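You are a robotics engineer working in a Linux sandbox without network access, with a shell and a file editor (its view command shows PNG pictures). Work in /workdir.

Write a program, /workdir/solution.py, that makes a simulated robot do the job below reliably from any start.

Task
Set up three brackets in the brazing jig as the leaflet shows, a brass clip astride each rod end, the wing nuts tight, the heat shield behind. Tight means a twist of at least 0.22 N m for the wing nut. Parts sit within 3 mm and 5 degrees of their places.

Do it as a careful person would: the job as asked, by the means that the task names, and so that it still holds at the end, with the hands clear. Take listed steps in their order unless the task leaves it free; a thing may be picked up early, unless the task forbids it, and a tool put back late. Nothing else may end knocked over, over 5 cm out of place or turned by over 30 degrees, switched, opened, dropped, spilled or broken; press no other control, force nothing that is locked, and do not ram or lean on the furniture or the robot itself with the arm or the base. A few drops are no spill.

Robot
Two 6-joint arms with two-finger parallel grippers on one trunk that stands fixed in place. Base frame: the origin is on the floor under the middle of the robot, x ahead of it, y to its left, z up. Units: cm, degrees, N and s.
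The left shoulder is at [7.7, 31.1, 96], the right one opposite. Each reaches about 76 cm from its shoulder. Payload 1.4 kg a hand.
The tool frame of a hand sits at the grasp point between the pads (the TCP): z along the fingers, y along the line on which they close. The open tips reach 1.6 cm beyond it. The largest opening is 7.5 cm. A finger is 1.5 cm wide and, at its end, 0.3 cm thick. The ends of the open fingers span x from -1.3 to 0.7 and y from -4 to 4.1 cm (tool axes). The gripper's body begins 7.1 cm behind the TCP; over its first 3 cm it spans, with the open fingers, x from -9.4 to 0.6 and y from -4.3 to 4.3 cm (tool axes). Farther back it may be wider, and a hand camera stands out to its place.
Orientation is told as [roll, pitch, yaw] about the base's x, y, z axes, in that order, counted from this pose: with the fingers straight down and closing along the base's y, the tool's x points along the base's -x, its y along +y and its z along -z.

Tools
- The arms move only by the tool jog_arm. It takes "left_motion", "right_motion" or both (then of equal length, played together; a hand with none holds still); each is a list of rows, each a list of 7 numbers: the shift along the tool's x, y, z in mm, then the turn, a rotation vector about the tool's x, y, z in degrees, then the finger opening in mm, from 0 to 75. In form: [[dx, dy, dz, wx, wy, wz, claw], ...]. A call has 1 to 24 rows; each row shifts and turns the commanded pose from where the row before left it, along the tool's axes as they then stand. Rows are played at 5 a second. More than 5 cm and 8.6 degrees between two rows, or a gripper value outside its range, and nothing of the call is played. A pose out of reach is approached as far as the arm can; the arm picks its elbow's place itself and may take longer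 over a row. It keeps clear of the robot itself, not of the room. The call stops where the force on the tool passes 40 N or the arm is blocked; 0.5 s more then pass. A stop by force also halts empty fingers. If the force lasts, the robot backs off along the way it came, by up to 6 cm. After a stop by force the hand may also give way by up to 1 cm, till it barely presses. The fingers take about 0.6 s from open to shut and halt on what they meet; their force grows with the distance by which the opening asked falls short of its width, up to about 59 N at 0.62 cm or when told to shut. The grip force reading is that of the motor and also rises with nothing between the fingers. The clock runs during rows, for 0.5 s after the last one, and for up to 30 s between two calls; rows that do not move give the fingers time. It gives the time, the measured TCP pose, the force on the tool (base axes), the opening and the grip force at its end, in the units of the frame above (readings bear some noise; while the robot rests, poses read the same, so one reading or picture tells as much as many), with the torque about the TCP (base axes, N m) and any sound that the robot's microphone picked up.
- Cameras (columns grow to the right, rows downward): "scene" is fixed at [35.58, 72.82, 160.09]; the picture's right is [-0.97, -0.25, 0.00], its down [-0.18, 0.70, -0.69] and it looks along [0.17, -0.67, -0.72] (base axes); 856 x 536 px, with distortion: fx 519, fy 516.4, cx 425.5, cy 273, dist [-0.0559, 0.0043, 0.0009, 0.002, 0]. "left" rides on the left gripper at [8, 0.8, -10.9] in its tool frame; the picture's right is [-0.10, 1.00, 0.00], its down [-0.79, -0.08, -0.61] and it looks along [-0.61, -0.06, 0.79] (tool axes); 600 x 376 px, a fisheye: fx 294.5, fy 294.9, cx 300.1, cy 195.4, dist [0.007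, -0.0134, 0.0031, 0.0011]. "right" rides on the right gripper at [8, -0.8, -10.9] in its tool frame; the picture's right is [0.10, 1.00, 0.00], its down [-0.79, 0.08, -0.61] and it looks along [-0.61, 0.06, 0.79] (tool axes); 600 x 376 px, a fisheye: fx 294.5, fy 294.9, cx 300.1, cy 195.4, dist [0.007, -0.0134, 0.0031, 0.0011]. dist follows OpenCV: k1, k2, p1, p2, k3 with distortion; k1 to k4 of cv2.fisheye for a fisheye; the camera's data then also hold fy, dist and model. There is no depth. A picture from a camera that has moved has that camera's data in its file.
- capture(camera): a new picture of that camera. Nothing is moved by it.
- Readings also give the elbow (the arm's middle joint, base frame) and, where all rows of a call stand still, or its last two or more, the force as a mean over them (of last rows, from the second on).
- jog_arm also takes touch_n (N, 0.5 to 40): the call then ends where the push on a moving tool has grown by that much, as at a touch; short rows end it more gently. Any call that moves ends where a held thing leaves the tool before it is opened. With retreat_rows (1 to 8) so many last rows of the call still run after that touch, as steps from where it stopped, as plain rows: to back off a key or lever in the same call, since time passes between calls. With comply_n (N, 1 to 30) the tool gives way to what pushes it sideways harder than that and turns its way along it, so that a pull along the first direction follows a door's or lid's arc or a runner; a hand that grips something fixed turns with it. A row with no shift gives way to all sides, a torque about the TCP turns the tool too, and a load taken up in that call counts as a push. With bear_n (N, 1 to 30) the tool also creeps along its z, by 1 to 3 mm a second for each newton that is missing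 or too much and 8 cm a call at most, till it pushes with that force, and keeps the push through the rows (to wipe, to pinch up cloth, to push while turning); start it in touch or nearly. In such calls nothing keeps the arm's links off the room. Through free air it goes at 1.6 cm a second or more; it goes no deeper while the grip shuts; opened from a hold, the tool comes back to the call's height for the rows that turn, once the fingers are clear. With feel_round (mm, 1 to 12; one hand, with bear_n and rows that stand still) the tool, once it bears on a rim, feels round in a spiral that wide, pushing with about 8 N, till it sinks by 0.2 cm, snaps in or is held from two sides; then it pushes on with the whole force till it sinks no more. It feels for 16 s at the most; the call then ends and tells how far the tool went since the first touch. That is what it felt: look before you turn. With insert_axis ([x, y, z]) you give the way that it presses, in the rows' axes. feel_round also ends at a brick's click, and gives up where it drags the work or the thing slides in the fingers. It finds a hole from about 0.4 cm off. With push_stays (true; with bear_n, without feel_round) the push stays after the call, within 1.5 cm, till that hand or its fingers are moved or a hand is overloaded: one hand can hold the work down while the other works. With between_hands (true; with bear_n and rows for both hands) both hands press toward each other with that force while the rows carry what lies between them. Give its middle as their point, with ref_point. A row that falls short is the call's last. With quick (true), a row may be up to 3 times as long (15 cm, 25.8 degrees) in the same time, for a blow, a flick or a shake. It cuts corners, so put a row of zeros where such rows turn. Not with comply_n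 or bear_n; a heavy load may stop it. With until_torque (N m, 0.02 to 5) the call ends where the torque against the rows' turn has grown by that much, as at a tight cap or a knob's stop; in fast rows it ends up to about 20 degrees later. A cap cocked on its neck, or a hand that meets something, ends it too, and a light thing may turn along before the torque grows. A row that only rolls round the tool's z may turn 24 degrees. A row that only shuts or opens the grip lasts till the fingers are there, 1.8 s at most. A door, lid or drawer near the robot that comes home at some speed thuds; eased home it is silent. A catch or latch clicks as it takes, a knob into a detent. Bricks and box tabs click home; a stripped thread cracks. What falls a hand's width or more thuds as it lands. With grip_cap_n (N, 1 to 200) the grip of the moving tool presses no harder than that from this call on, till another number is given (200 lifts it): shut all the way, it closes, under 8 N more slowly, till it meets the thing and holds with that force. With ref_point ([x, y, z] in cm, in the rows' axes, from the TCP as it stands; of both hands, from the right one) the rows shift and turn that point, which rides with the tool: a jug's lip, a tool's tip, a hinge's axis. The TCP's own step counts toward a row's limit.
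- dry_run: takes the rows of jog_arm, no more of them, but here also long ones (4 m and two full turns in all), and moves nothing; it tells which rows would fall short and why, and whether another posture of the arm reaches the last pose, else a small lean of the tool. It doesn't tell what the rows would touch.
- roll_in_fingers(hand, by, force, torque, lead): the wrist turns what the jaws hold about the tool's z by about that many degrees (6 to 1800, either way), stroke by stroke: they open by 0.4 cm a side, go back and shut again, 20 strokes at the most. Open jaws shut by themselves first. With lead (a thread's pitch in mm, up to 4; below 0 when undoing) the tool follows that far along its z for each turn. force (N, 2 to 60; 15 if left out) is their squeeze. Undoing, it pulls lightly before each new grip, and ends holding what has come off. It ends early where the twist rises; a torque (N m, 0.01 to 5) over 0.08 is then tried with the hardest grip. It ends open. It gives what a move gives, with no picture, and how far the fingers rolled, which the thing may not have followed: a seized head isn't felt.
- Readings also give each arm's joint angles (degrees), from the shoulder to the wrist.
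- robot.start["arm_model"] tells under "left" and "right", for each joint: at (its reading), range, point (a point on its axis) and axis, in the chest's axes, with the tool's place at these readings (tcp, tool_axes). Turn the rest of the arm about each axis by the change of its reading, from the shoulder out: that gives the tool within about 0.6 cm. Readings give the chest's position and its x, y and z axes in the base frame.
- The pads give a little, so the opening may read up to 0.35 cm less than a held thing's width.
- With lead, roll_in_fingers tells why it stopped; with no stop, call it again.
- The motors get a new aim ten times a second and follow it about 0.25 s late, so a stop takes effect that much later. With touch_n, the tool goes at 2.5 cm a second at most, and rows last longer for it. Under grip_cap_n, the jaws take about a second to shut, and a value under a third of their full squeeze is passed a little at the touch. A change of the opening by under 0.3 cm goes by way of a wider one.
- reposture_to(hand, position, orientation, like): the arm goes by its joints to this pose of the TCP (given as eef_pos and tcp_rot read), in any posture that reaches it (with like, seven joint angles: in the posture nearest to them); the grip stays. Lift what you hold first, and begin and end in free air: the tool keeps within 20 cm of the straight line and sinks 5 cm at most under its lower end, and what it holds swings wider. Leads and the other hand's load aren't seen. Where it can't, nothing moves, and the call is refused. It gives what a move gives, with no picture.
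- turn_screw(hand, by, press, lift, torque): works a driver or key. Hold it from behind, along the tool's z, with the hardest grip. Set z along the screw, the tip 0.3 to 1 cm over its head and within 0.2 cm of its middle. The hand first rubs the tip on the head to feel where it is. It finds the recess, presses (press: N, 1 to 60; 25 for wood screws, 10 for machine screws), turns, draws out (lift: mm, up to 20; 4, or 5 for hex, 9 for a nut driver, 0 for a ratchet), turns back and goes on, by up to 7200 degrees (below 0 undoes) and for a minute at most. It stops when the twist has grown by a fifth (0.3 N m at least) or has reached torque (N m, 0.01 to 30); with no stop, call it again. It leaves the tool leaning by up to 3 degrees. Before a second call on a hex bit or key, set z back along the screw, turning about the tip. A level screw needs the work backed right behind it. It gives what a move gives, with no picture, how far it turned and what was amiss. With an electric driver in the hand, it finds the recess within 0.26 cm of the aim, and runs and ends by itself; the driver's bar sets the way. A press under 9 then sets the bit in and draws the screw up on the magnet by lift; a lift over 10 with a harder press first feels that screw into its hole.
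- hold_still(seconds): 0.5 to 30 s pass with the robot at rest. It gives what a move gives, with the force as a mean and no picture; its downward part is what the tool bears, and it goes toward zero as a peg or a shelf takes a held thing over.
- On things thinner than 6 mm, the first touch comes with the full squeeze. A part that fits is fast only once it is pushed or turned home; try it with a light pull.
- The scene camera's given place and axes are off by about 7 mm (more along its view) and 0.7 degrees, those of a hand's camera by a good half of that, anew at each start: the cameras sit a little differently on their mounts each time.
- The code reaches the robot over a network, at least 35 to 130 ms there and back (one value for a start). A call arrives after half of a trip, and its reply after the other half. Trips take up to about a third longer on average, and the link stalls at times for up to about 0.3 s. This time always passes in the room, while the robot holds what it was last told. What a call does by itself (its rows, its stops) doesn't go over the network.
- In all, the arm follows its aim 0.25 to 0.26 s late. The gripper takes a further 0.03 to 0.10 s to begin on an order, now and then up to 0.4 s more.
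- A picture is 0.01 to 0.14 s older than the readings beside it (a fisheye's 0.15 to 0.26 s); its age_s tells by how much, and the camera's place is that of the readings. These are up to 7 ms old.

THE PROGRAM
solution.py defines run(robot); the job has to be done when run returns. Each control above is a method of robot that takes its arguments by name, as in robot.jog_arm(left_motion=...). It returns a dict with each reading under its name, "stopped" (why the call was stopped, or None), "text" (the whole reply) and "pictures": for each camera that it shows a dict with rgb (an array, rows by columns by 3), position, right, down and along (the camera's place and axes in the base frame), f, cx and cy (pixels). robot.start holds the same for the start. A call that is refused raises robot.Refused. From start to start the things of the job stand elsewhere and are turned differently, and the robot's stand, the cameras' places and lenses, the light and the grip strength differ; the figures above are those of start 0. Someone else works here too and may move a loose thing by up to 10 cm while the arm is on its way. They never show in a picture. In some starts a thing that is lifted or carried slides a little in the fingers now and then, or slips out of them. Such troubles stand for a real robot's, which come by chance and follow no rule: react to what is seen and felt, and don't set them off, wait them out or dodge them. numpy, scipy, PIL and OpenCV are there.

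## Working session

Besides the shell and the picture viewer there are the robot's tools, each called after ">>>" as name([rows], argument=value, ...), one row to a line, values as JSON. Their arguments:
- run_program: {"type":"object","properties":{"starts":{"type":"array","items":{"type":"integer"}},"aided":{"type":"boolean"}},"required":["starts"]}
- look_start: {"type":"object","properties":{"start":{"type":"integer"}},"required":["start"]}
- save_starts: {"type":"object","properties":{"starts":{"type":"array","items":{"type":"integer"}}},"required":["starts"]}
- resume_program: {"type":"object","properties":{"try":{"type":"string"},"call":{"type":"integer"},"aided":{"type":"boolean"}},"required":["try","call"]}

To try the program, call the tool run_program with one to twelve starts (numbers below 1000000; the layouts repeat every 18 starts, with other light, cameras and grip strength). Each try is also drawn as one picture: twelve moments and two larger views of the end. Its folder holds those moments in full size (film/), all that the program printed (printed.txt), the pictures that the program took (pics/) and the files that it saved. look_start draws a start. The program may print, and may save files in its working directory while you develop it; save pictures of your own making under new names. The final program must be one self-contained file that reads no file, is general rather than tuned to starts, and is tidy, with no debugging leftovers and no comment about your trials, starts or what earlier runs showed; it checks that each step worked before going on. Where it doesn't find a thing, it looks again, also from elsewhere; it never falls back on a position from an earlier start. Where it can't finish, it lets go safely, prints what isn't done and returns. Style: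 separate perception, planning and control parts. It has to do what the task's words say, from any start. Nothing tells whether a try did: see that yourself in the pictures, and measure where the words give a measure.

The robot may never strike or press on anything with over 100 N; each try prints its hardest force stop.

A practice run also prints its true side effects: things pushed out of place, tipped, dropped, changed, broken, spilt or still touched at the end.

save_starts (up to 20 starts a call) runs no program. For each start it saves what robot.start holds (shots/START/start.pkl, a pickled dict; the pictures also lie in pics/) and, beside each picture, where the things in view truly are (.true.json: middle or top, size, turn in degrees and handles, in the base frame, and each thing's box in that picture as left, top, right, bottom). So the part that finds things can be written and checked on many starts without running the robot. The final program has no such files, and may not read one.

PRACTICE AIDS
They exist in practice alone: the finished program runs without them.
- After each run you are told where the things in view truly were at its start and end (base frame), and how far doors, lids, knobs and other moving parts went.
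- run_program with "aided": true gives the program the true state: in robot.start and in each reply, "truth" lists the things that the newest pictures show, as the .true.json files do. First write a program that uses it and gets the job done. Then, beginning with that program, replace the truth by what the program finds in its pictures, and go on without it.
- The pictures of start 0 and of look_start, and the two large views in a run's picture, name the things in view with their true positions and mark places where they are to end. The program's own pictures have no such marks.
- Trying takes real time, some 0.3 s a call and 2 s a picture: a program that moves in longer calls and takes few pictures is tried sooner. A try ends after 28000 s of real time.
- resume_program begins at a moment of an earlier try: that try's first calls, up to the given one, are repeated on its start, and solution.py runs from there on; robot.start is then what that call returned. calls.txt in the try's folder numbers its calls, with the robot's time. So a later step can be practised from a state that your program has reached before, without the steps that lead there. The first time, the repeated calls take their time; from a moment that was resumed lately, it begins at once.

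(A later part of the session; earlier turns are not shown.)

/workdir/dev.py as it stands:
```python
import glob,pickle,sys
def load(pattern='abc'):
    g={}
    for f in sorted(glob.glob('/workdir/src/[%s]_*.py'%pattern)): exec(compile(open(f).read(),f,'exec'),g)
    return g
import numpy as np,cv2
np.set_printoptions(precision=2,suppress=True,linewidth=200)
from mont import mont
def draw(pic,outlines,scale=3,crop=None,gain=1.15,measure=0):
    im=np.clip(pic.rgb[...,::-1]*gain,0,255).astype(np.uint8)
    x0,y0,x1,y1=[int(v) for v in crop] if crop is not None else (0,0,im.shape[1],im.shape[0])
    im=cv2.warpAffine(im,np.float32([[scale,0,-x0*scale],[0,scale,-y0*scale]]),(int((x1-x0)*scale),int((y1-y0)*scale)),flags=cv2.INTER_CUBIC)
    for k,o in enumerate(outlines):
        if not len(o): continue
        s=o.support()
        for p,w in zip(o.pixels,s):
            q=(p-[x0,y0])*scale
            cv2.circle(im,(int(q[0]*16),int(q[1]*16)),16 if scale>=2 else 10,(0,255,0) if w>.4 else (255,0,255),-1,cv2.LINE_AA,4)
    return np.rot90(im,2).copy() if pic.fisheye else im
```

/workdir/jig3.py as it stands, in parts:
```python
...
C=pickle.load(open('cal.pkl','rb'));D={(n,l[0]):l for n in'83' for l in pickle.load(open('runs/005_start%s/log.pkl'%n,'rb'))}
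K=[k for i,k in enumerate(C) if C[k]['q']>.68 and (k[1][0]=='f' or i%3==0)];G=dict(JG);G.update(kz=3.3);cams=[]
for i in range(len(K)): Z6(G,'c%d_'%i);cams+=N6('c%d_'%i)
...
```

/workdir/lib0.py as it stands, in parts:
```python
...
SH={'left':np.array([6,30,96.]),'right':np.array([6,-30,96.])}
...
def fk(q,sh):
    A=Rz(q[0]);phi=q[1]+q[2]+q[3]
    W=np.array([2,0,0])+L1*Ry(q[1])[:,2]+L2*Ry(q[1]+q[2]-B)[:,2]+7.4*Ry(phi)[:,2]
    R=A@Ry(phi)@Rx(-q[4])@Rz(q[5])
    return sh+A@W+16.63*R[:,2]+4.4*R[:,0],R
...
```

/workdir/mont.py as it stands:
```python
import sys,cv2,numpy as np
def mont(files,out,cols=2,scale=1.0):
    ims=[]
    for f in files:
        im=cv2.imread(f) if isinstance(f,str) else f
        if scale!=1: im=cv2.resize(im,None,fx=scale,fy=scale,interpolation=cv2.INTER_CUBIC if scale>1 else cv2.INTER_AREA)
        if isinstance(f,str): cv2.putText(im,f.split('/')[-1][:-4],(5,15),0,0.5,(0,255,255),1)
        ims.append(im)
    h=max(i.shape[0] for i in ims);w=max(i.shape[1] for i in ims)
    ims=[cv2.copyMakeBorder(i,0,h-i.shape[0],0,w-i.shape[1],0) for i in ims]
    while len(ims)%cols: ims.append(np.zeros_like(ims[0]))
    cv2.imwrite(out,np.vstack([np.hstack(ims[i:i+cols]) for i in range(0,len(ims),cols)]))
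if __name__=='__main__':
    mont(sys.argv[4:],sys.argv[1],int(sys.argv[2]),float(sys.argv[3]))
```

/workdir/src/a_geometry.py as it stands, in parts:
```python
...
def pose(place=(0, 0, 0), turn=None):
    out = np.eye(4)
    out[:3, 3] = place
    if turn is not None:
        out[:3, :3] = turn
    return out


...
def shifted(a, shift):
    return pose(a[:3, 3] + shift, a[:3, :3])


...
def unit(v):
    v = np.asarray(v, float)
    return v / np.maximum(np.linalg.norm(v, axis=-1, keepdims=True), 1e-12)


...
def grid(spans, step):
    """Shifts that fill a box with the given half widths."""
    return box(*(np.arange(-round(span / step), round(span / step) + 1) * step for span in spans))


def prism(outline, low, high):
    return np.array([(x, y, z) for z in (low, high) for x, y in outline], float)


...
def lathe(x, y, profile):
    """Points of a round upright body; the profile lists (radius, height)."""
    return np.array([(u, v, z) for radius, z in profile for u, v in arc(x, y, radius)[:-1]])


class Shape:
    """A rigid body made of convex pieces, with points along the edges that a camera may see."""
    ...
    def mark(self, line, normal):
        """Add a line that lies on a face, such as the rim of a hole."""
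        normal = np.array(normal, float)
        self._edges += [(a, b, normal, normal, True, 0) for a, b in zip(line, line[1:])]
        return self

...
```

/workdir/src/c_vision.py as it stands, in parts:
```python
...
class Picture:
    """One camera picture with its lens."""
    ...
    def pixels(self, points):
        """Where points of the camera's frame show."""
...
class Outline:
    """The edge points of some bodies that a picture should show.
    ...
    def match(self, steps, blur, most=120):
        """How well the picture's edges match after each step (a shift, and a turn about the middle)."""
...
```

View /workdir/v/a.png

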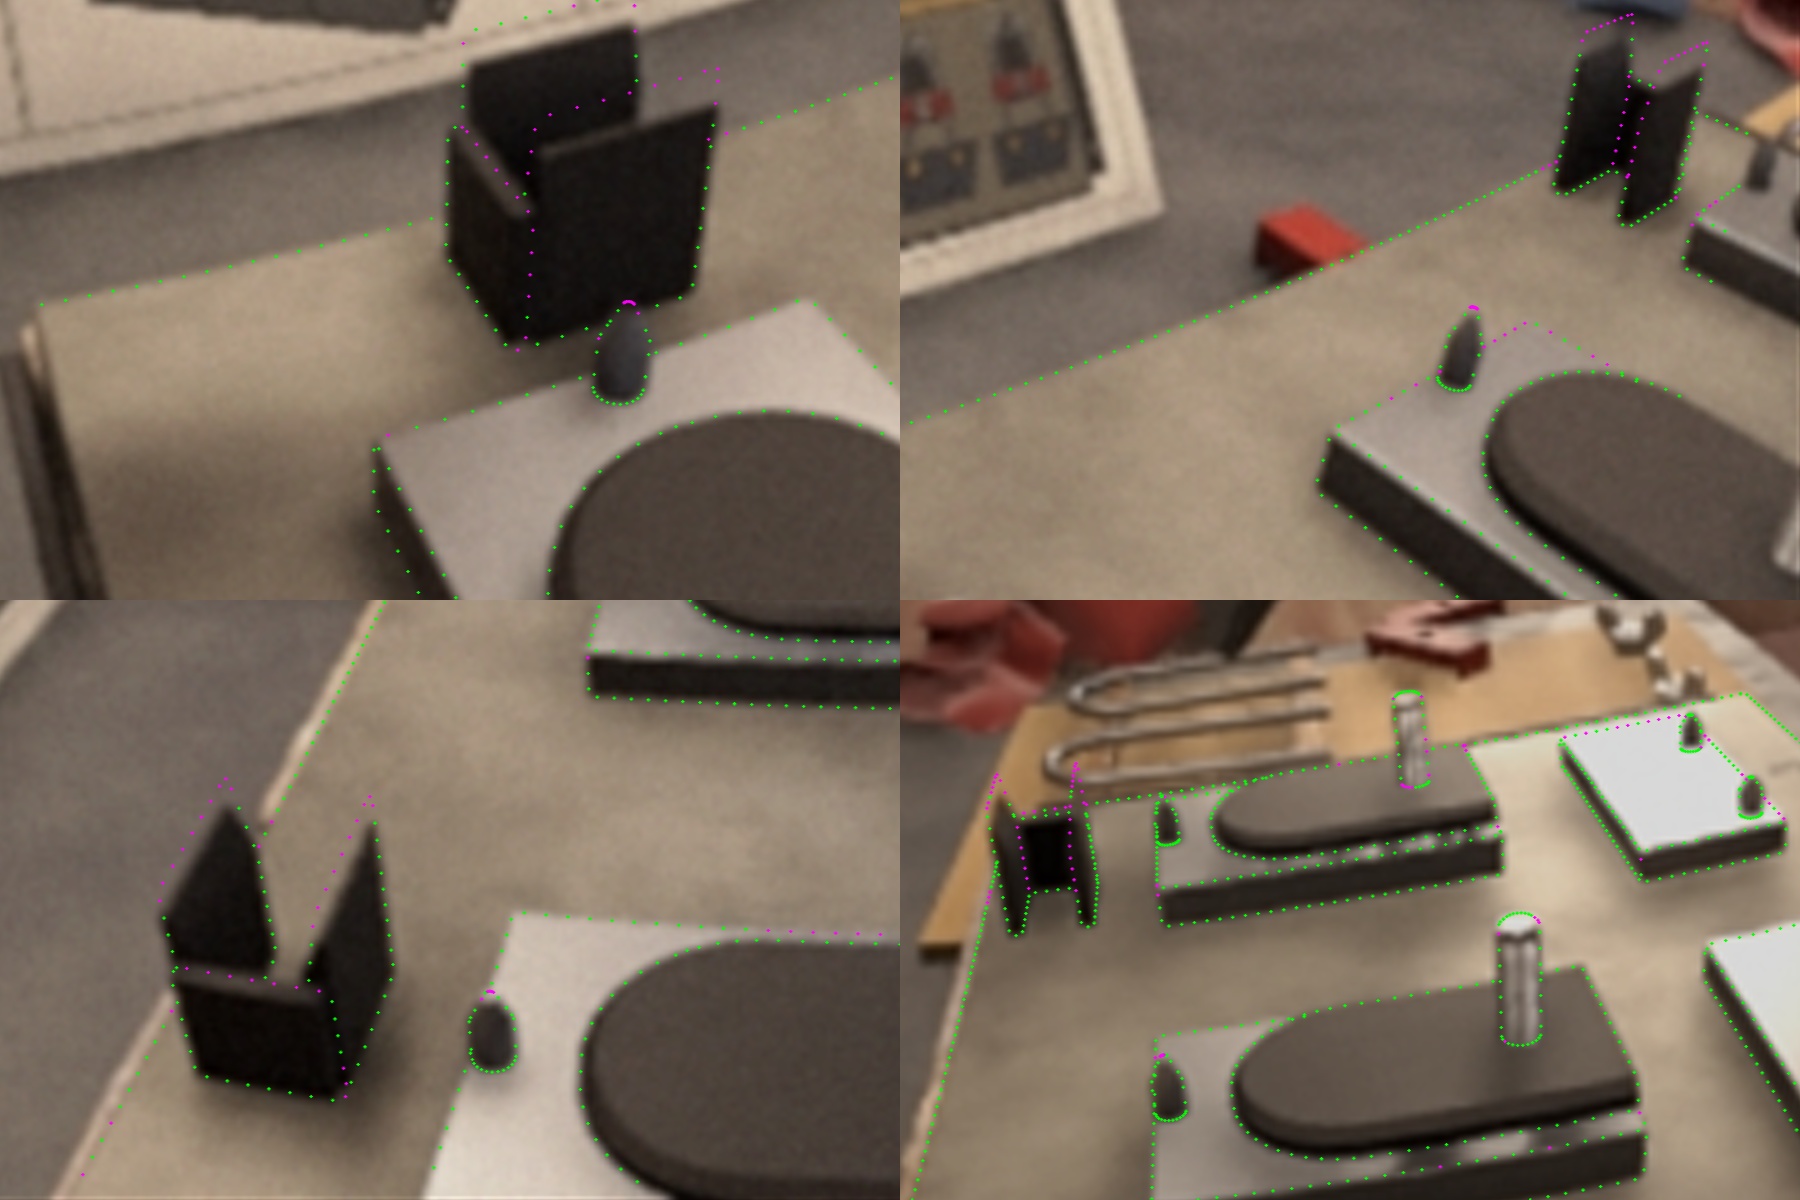

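```bash
cd /workdir && sed -i 's/G.update(kz=3.3)/G.update(kz=2.7,kh=1.7,kq=2.0)/' jig3.py && python jig3.py | grep sB=
```

```text
sB=-4.40(0.00) sF=-7.97(0.00) sL=4.17(0.00) sR=-2.97(0.00) sz=0.75(0.00) rB=6.40(0.01) rF=-1.55(0.00) rW=2.57(0.00) rz=0.98(0.00) fW=2.02(0.00) fx=3.02(0.01) fF=-1.55(0.00) fz=1.51(0.00) fc=0.14(0.01) fh=1.35(0.01) tr=0.35(0.00) tz=3.71(0.01) jF=-10.79(0.00) jB=10.76(0.01) jL=16.98(0.00) jR=-16.96(0.00) p1x=-7.37(0.01) p1y=3.41(0.00) p2x=-7.37(0.01) p2y=-0.79(0.00) pr=0.27(0.00) ph=1.32(0.01) pt=1.59(0.01) bx=6.11(0.01) bh=1.62(0.03) bt=2.13(0.03) kx=9.01(0.01) kw=0.69(0.01) kv=1.05(0.01) ko=0.99(0.01) ki=9.42(0.01) ke=11.61(0.01) kE=11.83(0.01) kh=2.16(0.04) kz=2.74(0.01) kq=1.92(0.02)
```

```bash
cd /workdir && cat > src/b_models.py <<'E'


# =============================================================================
# Models: the things of the job, the hand and the arm
# =============================================================================

TABLE = 74.0
BOARD = 74.9
JIG_TOP = 81.2
STATIONS = (11.5, 0.0, -11.5)
STUD_TOP = 3.7
FORK_X = 9.0


def ring(x, y, radius, z):
    return np.c_[arc(x, y, radius, count=17), np.full(17, z)]


def tube(a, b, radius):
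    side = unit(np.cross(b - a, Z))
    section = arc(0, 0, radius, count=17)[:-1] @ np.array([side, Z])
    return np.r_[a + section, b + section]


def jig_shape():
    shape = Shape(0.3)
    shape.add(box((-10.78, 10.78), (-16.97, 16.97), (-0.8, 0)), keep=lambda a, b: min(a[2], b[2]) > -0.1)
    shape.add(box((-11.1, 11.1), (-17.5, 17.5), (TABLE - JIG_TOP, -0.8)), edges=False)
    shape.add(box((-10.5, 10.5), (-20.0, 20.0), (TABLE - JIG_TOP, TABLE - JIG_TOP + 0.6)), edges=False)
    for y in STATIONS:
        shape.add(box((-7.97, -4.4), (y - 2.97, y + 4.17), (0, 0.76)))
        shape.add(box((-1.55, 6.4), (y - 2.57, y + 2.57), (0, 0.98)))
        shape.add([(u, v, z) for radius, z in ((2.02, 0.98), (2.02, 1.35), (1.88, 1.51))
                   for u, v in (*arc(3.02, y, radius, -90, 90, 13), (-1.55, y + radius), (-1.55, y - radius))], crease=60)
        shape.add(lathe(0, y, [(0.36, 1.51), (0.36, STUD_TOP - 0.08), (0.28, STUD_TOP)]), crease=80)
        for u, v, low, high in ((-7.38, 3.4, 0.76, 1.62), (-7.38, -0.8, 0.76, 1.62), (6.11, 0, 0.98, 2.1)):
            shape.add(lathe(u, y + v, [(0.27, low), (0.27, low + 0.58), (0.06, high)]), crease=80)
    for side in (1, -1):
        for face in (1, -1):
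            shape.add([(FORK_X + face * x, side * y, z) for y in (9.42, 11.61)
                       for x, z in ((0.69, 0), (1.0, 0), (0.69, 2.1), (1.02, 2.74))], shade=-1, crease=170)
        shape.add(box((FORK_X - 1, FORK_X + 1), (side * 11.61, side * 11.84), (0, 1.93)), shade=-1, crease=170)
    return shape


def sheet_shape():
    shape = Shape().add(prism([(2.41, 4.9), (-2.41, 4.9), (-2.41, -3.16), (2.41, -4.93)], 0, 0.2), crease=170)
    return shape.mark(ring(-1.19, 3.47, 0.34, 0.2), Z).mark(ring(-1.19, -0.74, 0.34, 0.2), Z)


def rod_shape():
    shape = Shape()
    bend = np.c_[arc(3.13, 0, 2.42, -90, 90, 11), np.full(11, 0.3)]
    for end in bend[[0, -1]]:
        shape.add(tube(end - 8.95 * X, end, 0.3), keep=lambda a, b: min(a[0], b[0]) < 0, crease=170)
    for a, b in zip(bend, bend[1:]):
        shape.add(tube(a, b, 0.3), keep=lambda p, q: np.linalg.norm(p - q) > 0.3, crease=170)
    return shape


def clip_shape():
    shape = Shape(0.12)
    for side in (1, -1):
        shape.add(box((-0.6, 0.6), (side * 0.36, side * 0.5), (0, 0.68)), keep=lambda a, b: min(a[2], b[2]) < 0.1)
    top = [(x, side * y, z) for x in (-0.6, 0.6) for side in (1, -1) for y, z in ((0.5, 0.68), (0.465, 0.78), (0.38, 0.82))]
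    return shape.add(top, keep=lambda a, b: max(a[2], b[2]) > 0.7 or abs(a[1] - b[1]) > 0.1, crease=80)


def strap_shape():
    shape = Shape(0.2).add(box((-1, 1), (-3.19, 3.19), (0.39, 1.38)),
                           keep=lambda a, b: max(a[2], b[2]) > 1 or abs(a[1] - b[1]) > 1)
    for side in (1, -1):
        shape.add(box((-1, 1), (side * 2.82, side * 3.19), (0, 0.39)), keep=lambda a, b: min(a[2], b[2]) < 0.1)
    return shape.mark(ring(0, 0, 0.46, 1.38), Z).mark(ring(0, 0, 0.46, 0.39), -Z)


def nut_shape():
    shape = Shape(0.15).add(lathe(0, 0, [(0.85, 0), (0.85, 1.03)])).mark(ring(0, 0, 0.34, 1.03), Z)
    wing = ((0.75, 0.1), (1.91, 1.19), (1.91, 1.76), (1.73, 2.04), (1.1, 2.04), (0.57, 1.03))
    for side in (1, -1):
        shape.add([(side * x, y, z) for y in (-0.19, 0.19) for x, z in wing], crease=170)
    return shape


def board_shape(blocks):
    shape = Shape(0.5).add(box((-16, 16), (-12, 12), (-0.8, 0)))
    for xs, ys, height in blocks:
        shape.add(box(xs, ys, (0, height)))
    return shape


def finger_shape(side):
    """One finger, with its pad in the plane y = 0 of the tool frame."""
    tip = box((-0.79, 0.58), (0.06 * side, 0.3 * side), (1.6,))
    knee, root = ([(far, 0.06 * side, z), (near, 0.06 * side, z), (near, thick * side, z), (far / 2, thick * side * 0.55, z)]
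                  for far, near, thick, z in ((-2.7, 0.67, 0.77, -1.29), (-4.54, 0.7, 2.0, -4.3)))
    shape = Shape(0.2)
    for points in (np.r_[tip, knee], np.r_[knee, root]):
        shape.add(points, shade=-1, keep=lambda a, b: abs(a[2] - b[2]) > 0.01 or a[2] > 1, crease=170)
    return shape.add(np.r_[root, box((-7.5, 0.8), (0, 3.0 * side), (-7.1,))], edges=False)


SHAPES = {
    "jig": jig_shape(), "sheet": sheet_shape(), "rod": rod_shape(), "clip": clip_shape(),
    "strap": strap_shape(), "nut": nut_shape(),
    "shield": Shape(0.4).add(box((-0.6, 0.6), (-11.5, 11.5), (0, 7.6))),
    "sheet board": board_shape([((13 + face * 0.65, 13 + face * 1.68), (y - 1.12, y + 1.12), 1.83)
                                for face in (1, -1) for y in (8, -8)]),
    "rod board": board_shape([((x - 0.48, x + 0.48), (-11.4, 11.4), 1.0) for x in (11.15, 2.5)]),
    "pedestal": Shape().add(box((-1.24, 1.24), (-3.57, 3.57), (-0.9, 0)), edges=False),
}
FINGERS = {side: finger_shape(side) for side in (1, -1)}
PALM = Shape().add(box((-9.4, 0.9), (-4.6, 4.6), (-16.0, -6.6)), edges=False)


def hand_bodies(tool, opening):
    return [(FINGERS[side], tool @ pose((0, side * opening / 2, 0))) for side in (1, -1)] + [(PALM, tool)]


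DOWN = np.diag([-1.0, 1.0, -1.0])
SHOULDERS = {"left": np.array([6.0, 30.0, 96.0]), "right": np.array([6.0, -30.0, 96.0])}
UPPER_ARM, FOREARM, ELBOW_BEND = 26.4, math.hypot(24.5, 6.0), math.degrees(math.atan2(6.0, 24.5))
WRIST_LINK, TOOL_OFFSET = 7.4, np.array([4.4, 0.0, 16.63])


def leaning(azimuth, tilt):
    """The tool's axes when its fingers lean from straight down toward an azimuth."""
    return rot(Z, azimuth) @ rot(Y, -tilt) @ DOWN


def links(joints, shoulder):
    """The frames of shoulder, elbow, the two wrist joints and tool."""
    frames = [pose(shoulder, rot(Z, joints[0])) @ pose((2, 0, 0), rot(Y, joints[1]))]
    frames.append(frames[-1] @ pose((0, 0, UPPER_ARM), rot(Y, joints[2])))
    frames.append(frames[-1] @ pose((-6.0, 0, 24.5), rot(Y, joints[3])))
    frames.append(frames[-1] @ pose((0, 0, WRIST_LINK), rot(X, -joints[4]) @ rot(Z, joints[5])))
    return frames + [frames[-1] @ pose(TOOL_OFFSET)]


def solve_joints(tools, shoulder):
    """Joint angles for one tool pose or many, and how far the arm is from being stretched out."""
    turn = tools[..., :3, :3]
    wrist = tools[..., :3, 3] - turn @ TOOL_OFFSET - shoulder
    swing = np.arctan2(wrist[..., 1], wrist[..., 0])
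    c, s = np.cos(swing)[..., None], np.sin(swing)[..., None]
    out, across, up = c * turn[..., 0, :] + s * turn[..., 1, :], c * turn[..., 1, :] - s * turn[..., 0, :], turn[..., 2, :]
    pitch = np.arctan2(out[..., 2], up[..., 2]) % math.tau
    radius = np.hypot(wrist[..., 0], wrist[..., 1]) - 2 - WRIST_LINK * np.sin(pitch)
    height = wrist[..., 2] - WRIST_LINK * np.cos(pitch)
    reach = np.hypot(radius, height)
    elbow = np.arccos(np.clip((reach ** 2 - UPPER_ARM ** 2 - FOREARM ** 2) / (2 * UPPER_ARM * FOREARM), -1, 1))
    lift = np.arctan2(radius, height) - np.arctan2(FOREARM * np.sin(elbow), UPPER_ARM + FOREARM * np.cos(elbow))
    elbow = elbow + math.radians(ELBOW_BEND)
    joints = [swing, lift, elbow, pitch - lift - elbow, np.arcsin(np.clip(across[..., 2], -1, 1)),
              np.arctan2(across[..., 0], across[..., 1])]
    return np.degrees(np.stack(joints, -1)), UPPER_ARM + FOREARM - reach
E
cat > t.py <<'E'
from dev import *
globals().update(load('abc'))
import lib0,time
q=np.array([10,40,60,50,20,-30.]);T=links(q,SHOULDERS['left'])[-1];print(solve_joints(T,SHOULDERS['left']),lib0.fk(q,lib0.SH['left'])[0],T[:3,3])
J={};ims=[]
for s in range(18):
    t=time.time();st=pickle.load(open('shots/%d/start.pkl'%s,'rb'));pic=Picture(st['pictures']['scene']);P=pose((55,0,JIG_TOP))
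    o=Outline(pic,pic.told,[(SHAPES['jig'],P)]);G=grid((18,22,0),.35);sc=o.match(G,1.,200);g=G[sc.argmax()];s2=sc[np.linalg.norm(G-g,axis=1)>2.5].max()
    P=shifted(P,g);o=Outline(pic,pic.told,[(SHAPES['jig'],P)]);J[s]=P[:3,3]
    print(s,P[:3,3],'%.2f %.2f'%(sc.max(),s2),pic.told[:3,3],'%.1fs'%(time.time()-t))
    c=o.pixels.mean(0);ims.append(draw(pic,[o],1.5,(c[0]-110,c[1]-90,c[0]+110,c[1]+90)))
mont(ims,'v/a.png',6);pickle.dump(J,open('jigs.pkl','wb'))
E
python t.py
```

```text
(array([ 10.,  40.,  60.,  50.,  20., -30.]), np.float64(4.143823302656209)) [57.3  42.72 95.38] [57.3  42.72 95.38]
0 [61.3  -3.15 81.2 ] 0.31 0.19 [ 35.58  72.82 160.09] 0.3s
1 [55.7   3.15 81.2 ] 0.33 0.19 [ 36.75 -60.8  170.65] 0.2s
2 [46.6 -4.2 81.2] 0.13 0.10 [-34.5  100.6  207.52] 0.3s
3 [50.1 -4.9 81.2] 0.33 0.22 [ 25.41 -15.76 193.64] 0.3s
4 [ 55.35 -10.5   81.2 ] 0.25 0.18 [  8.38 128.45 199.51] 0.3s
5 [58.85 -4.55 81.2 ] 0.36 0.21 [ 32.5   56.29 176.32] 0.3s
6 [53.6 -9.8 81.2] 0.19 0.18 [ -71.09 -142.91  217.17] 0.2s
7 [56.4  -4.55 81.2 ] 0.34 0.22 [ 27.36  49.47 176.76] 0.2s
8 [50.1 -4.9 81.2] 0.20 0.14 [-11.2   54.82 200.13] 0.2s
9 [50.45 -6.65 81.2 ] 0.37 0.23 [  2.24  32.89 176.21] 0.2s
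10 [59.9  -5.95 81.2 ] 0.33 0.18 [ 41.49 -78.13 165.61] 0.2s
11 [55.7  -0.35 81.2 ] 0.35 0.19 [ 40.13  68.32 166.37] 0.2s
12 [56.4 -1.4 81.2] 0.29 0.18 [ 30.02 -75.02 160.39] 0.2s
13 [53.25  5.6  81.2 ] 0.33 0.19 [ -5.43 105.99 226.  ] 0.2s
14 [61.65 -7.   81.2 ] 0.32 0.18 [ 39.65 -67.61 170.03] 0.2s
15 [ 60.6 -11.9  81.2] 0.31 0.18 [  6.24 -98.84 185.69] 0.2s
16 [60.25 -4.55 81.2 ] 0.37 0.21 [ 18.39 -87.54 199.69] 0.2s
17 [56.75 10.15 81.2 ] 0.15 0.11 [-18.3  -72.8  175.09] 0.3s
```

View /workdir/v/a.png

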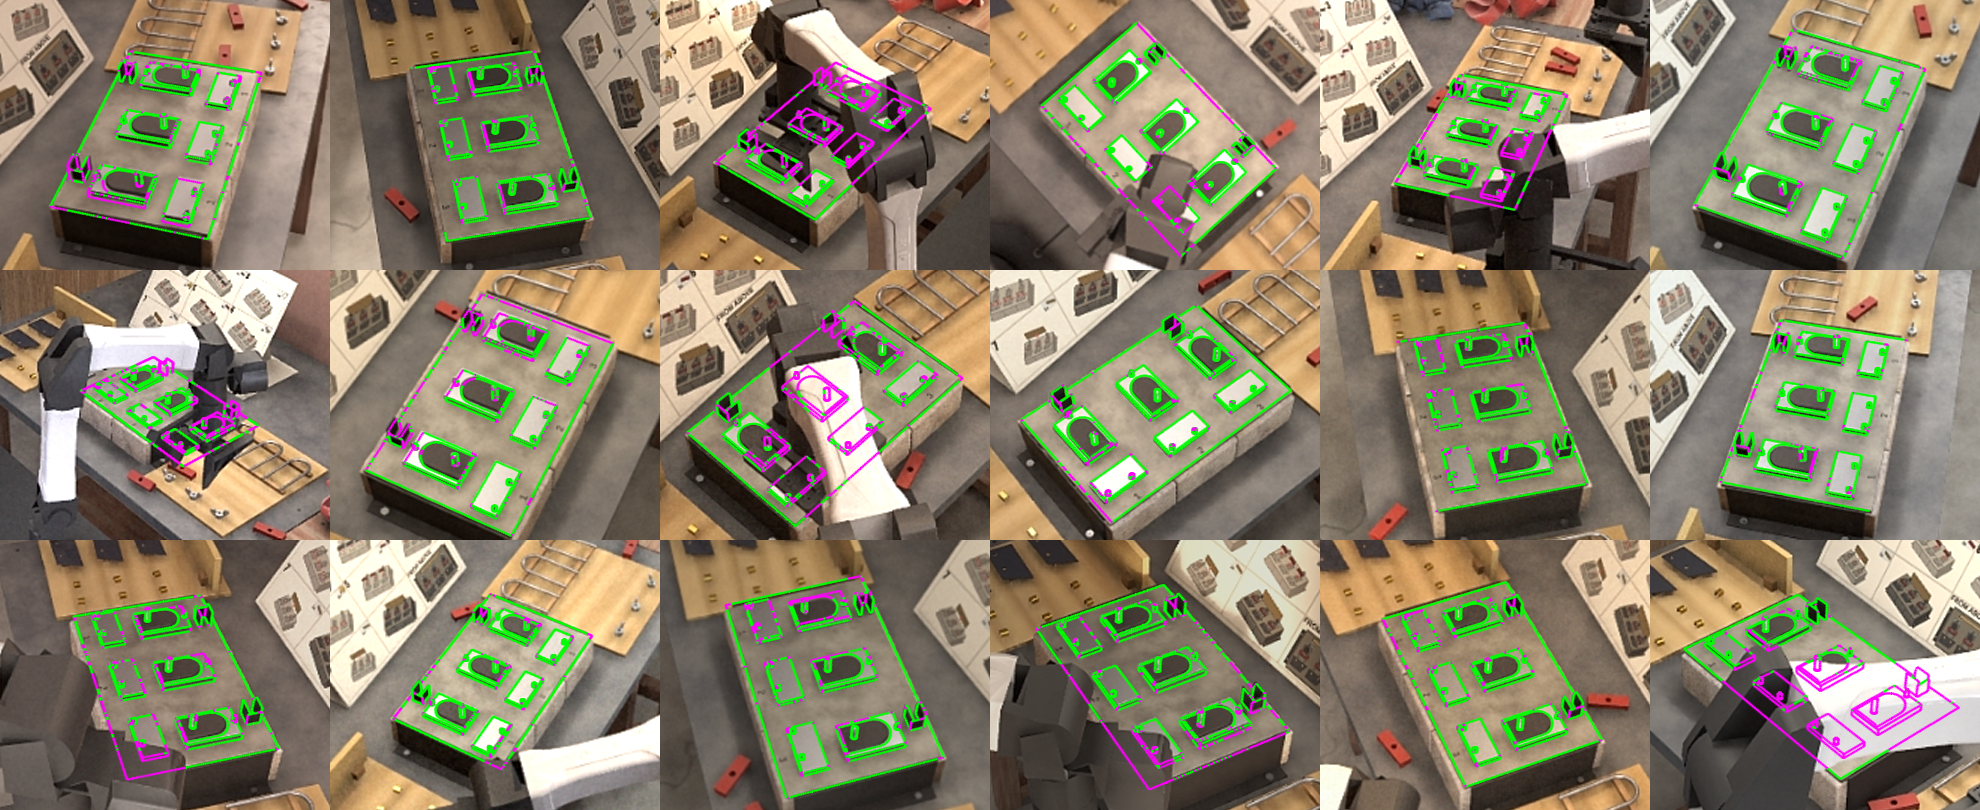

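```bash
cd /workdir
cat > t.py <<'E'
from dev import *
globals().update(load('abc'))
for n in '80':
    LOG,J=pickle.load(open('runs/007_start%s/log.pkl'%n,'rb'))
    for h in('left','right'):
        E=[];T=[]
        for j in J:
            if j[0]!=h or j[1]=='big': continue
            q=j[3];T0=links(q,np.zeros(3))[-1];Jm=[]
            for k in range(6):
                T1=links(q+np.eye(6)[k]*.01,np.zeros(3))[-1];Jm.append(np.r_[(T1-T0)[:3,3]/100,Rotation.from_matrix(T1[:3,:3]@T0[:3,:3].T).as_rotvec()]/np.radians(.01))
            T.append(np.array(Jm)@np.r_[j[5],j[6]]);E.append(np.radians(j[3]-j[2]))
        E=np.array(E);T=np.array(T);c=np.array([np.polyfit(E[:,k],T[:,k],1) for k in range(6)])
        print(n,h,'kp',c[:,0],'bias',c[:,1],'res',(T-E*c[:,0]-c[:,1]).std(0))
E
python t.py
```

```text
8 left kp [12.35 42.5  17.7  18.79  8.9   3.54] bias [0.06 0.06 0.16 0.13 0.03 0.03] res [0.42 1.03 1.77 1.41 0.14 0.15]
8 right kp [28.92 51.35  1.9  19.44  5.65  8.09] bias [-0.09  0.17  0.29  0.18 -0.05 -0.03] res [0.4  1.01 1.81 1.46 0.14 0.15]
0 left kp [114.47  86.59 -38.37  14.15   3.     1.69] bias [-0.   -0.09  0.09  0.1   0.01  0.02] res [0.38 0.94 1.6  1.32 0.15 0.16]
0 right kp [ 62.11  59.48 -30.29  28.45   7.45   9.71] bias [-0.12  0.18  0.32  0.16 -0.05 -0.02] res [0.48 0.92 1.74 1.43 0.17 0.16]
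```

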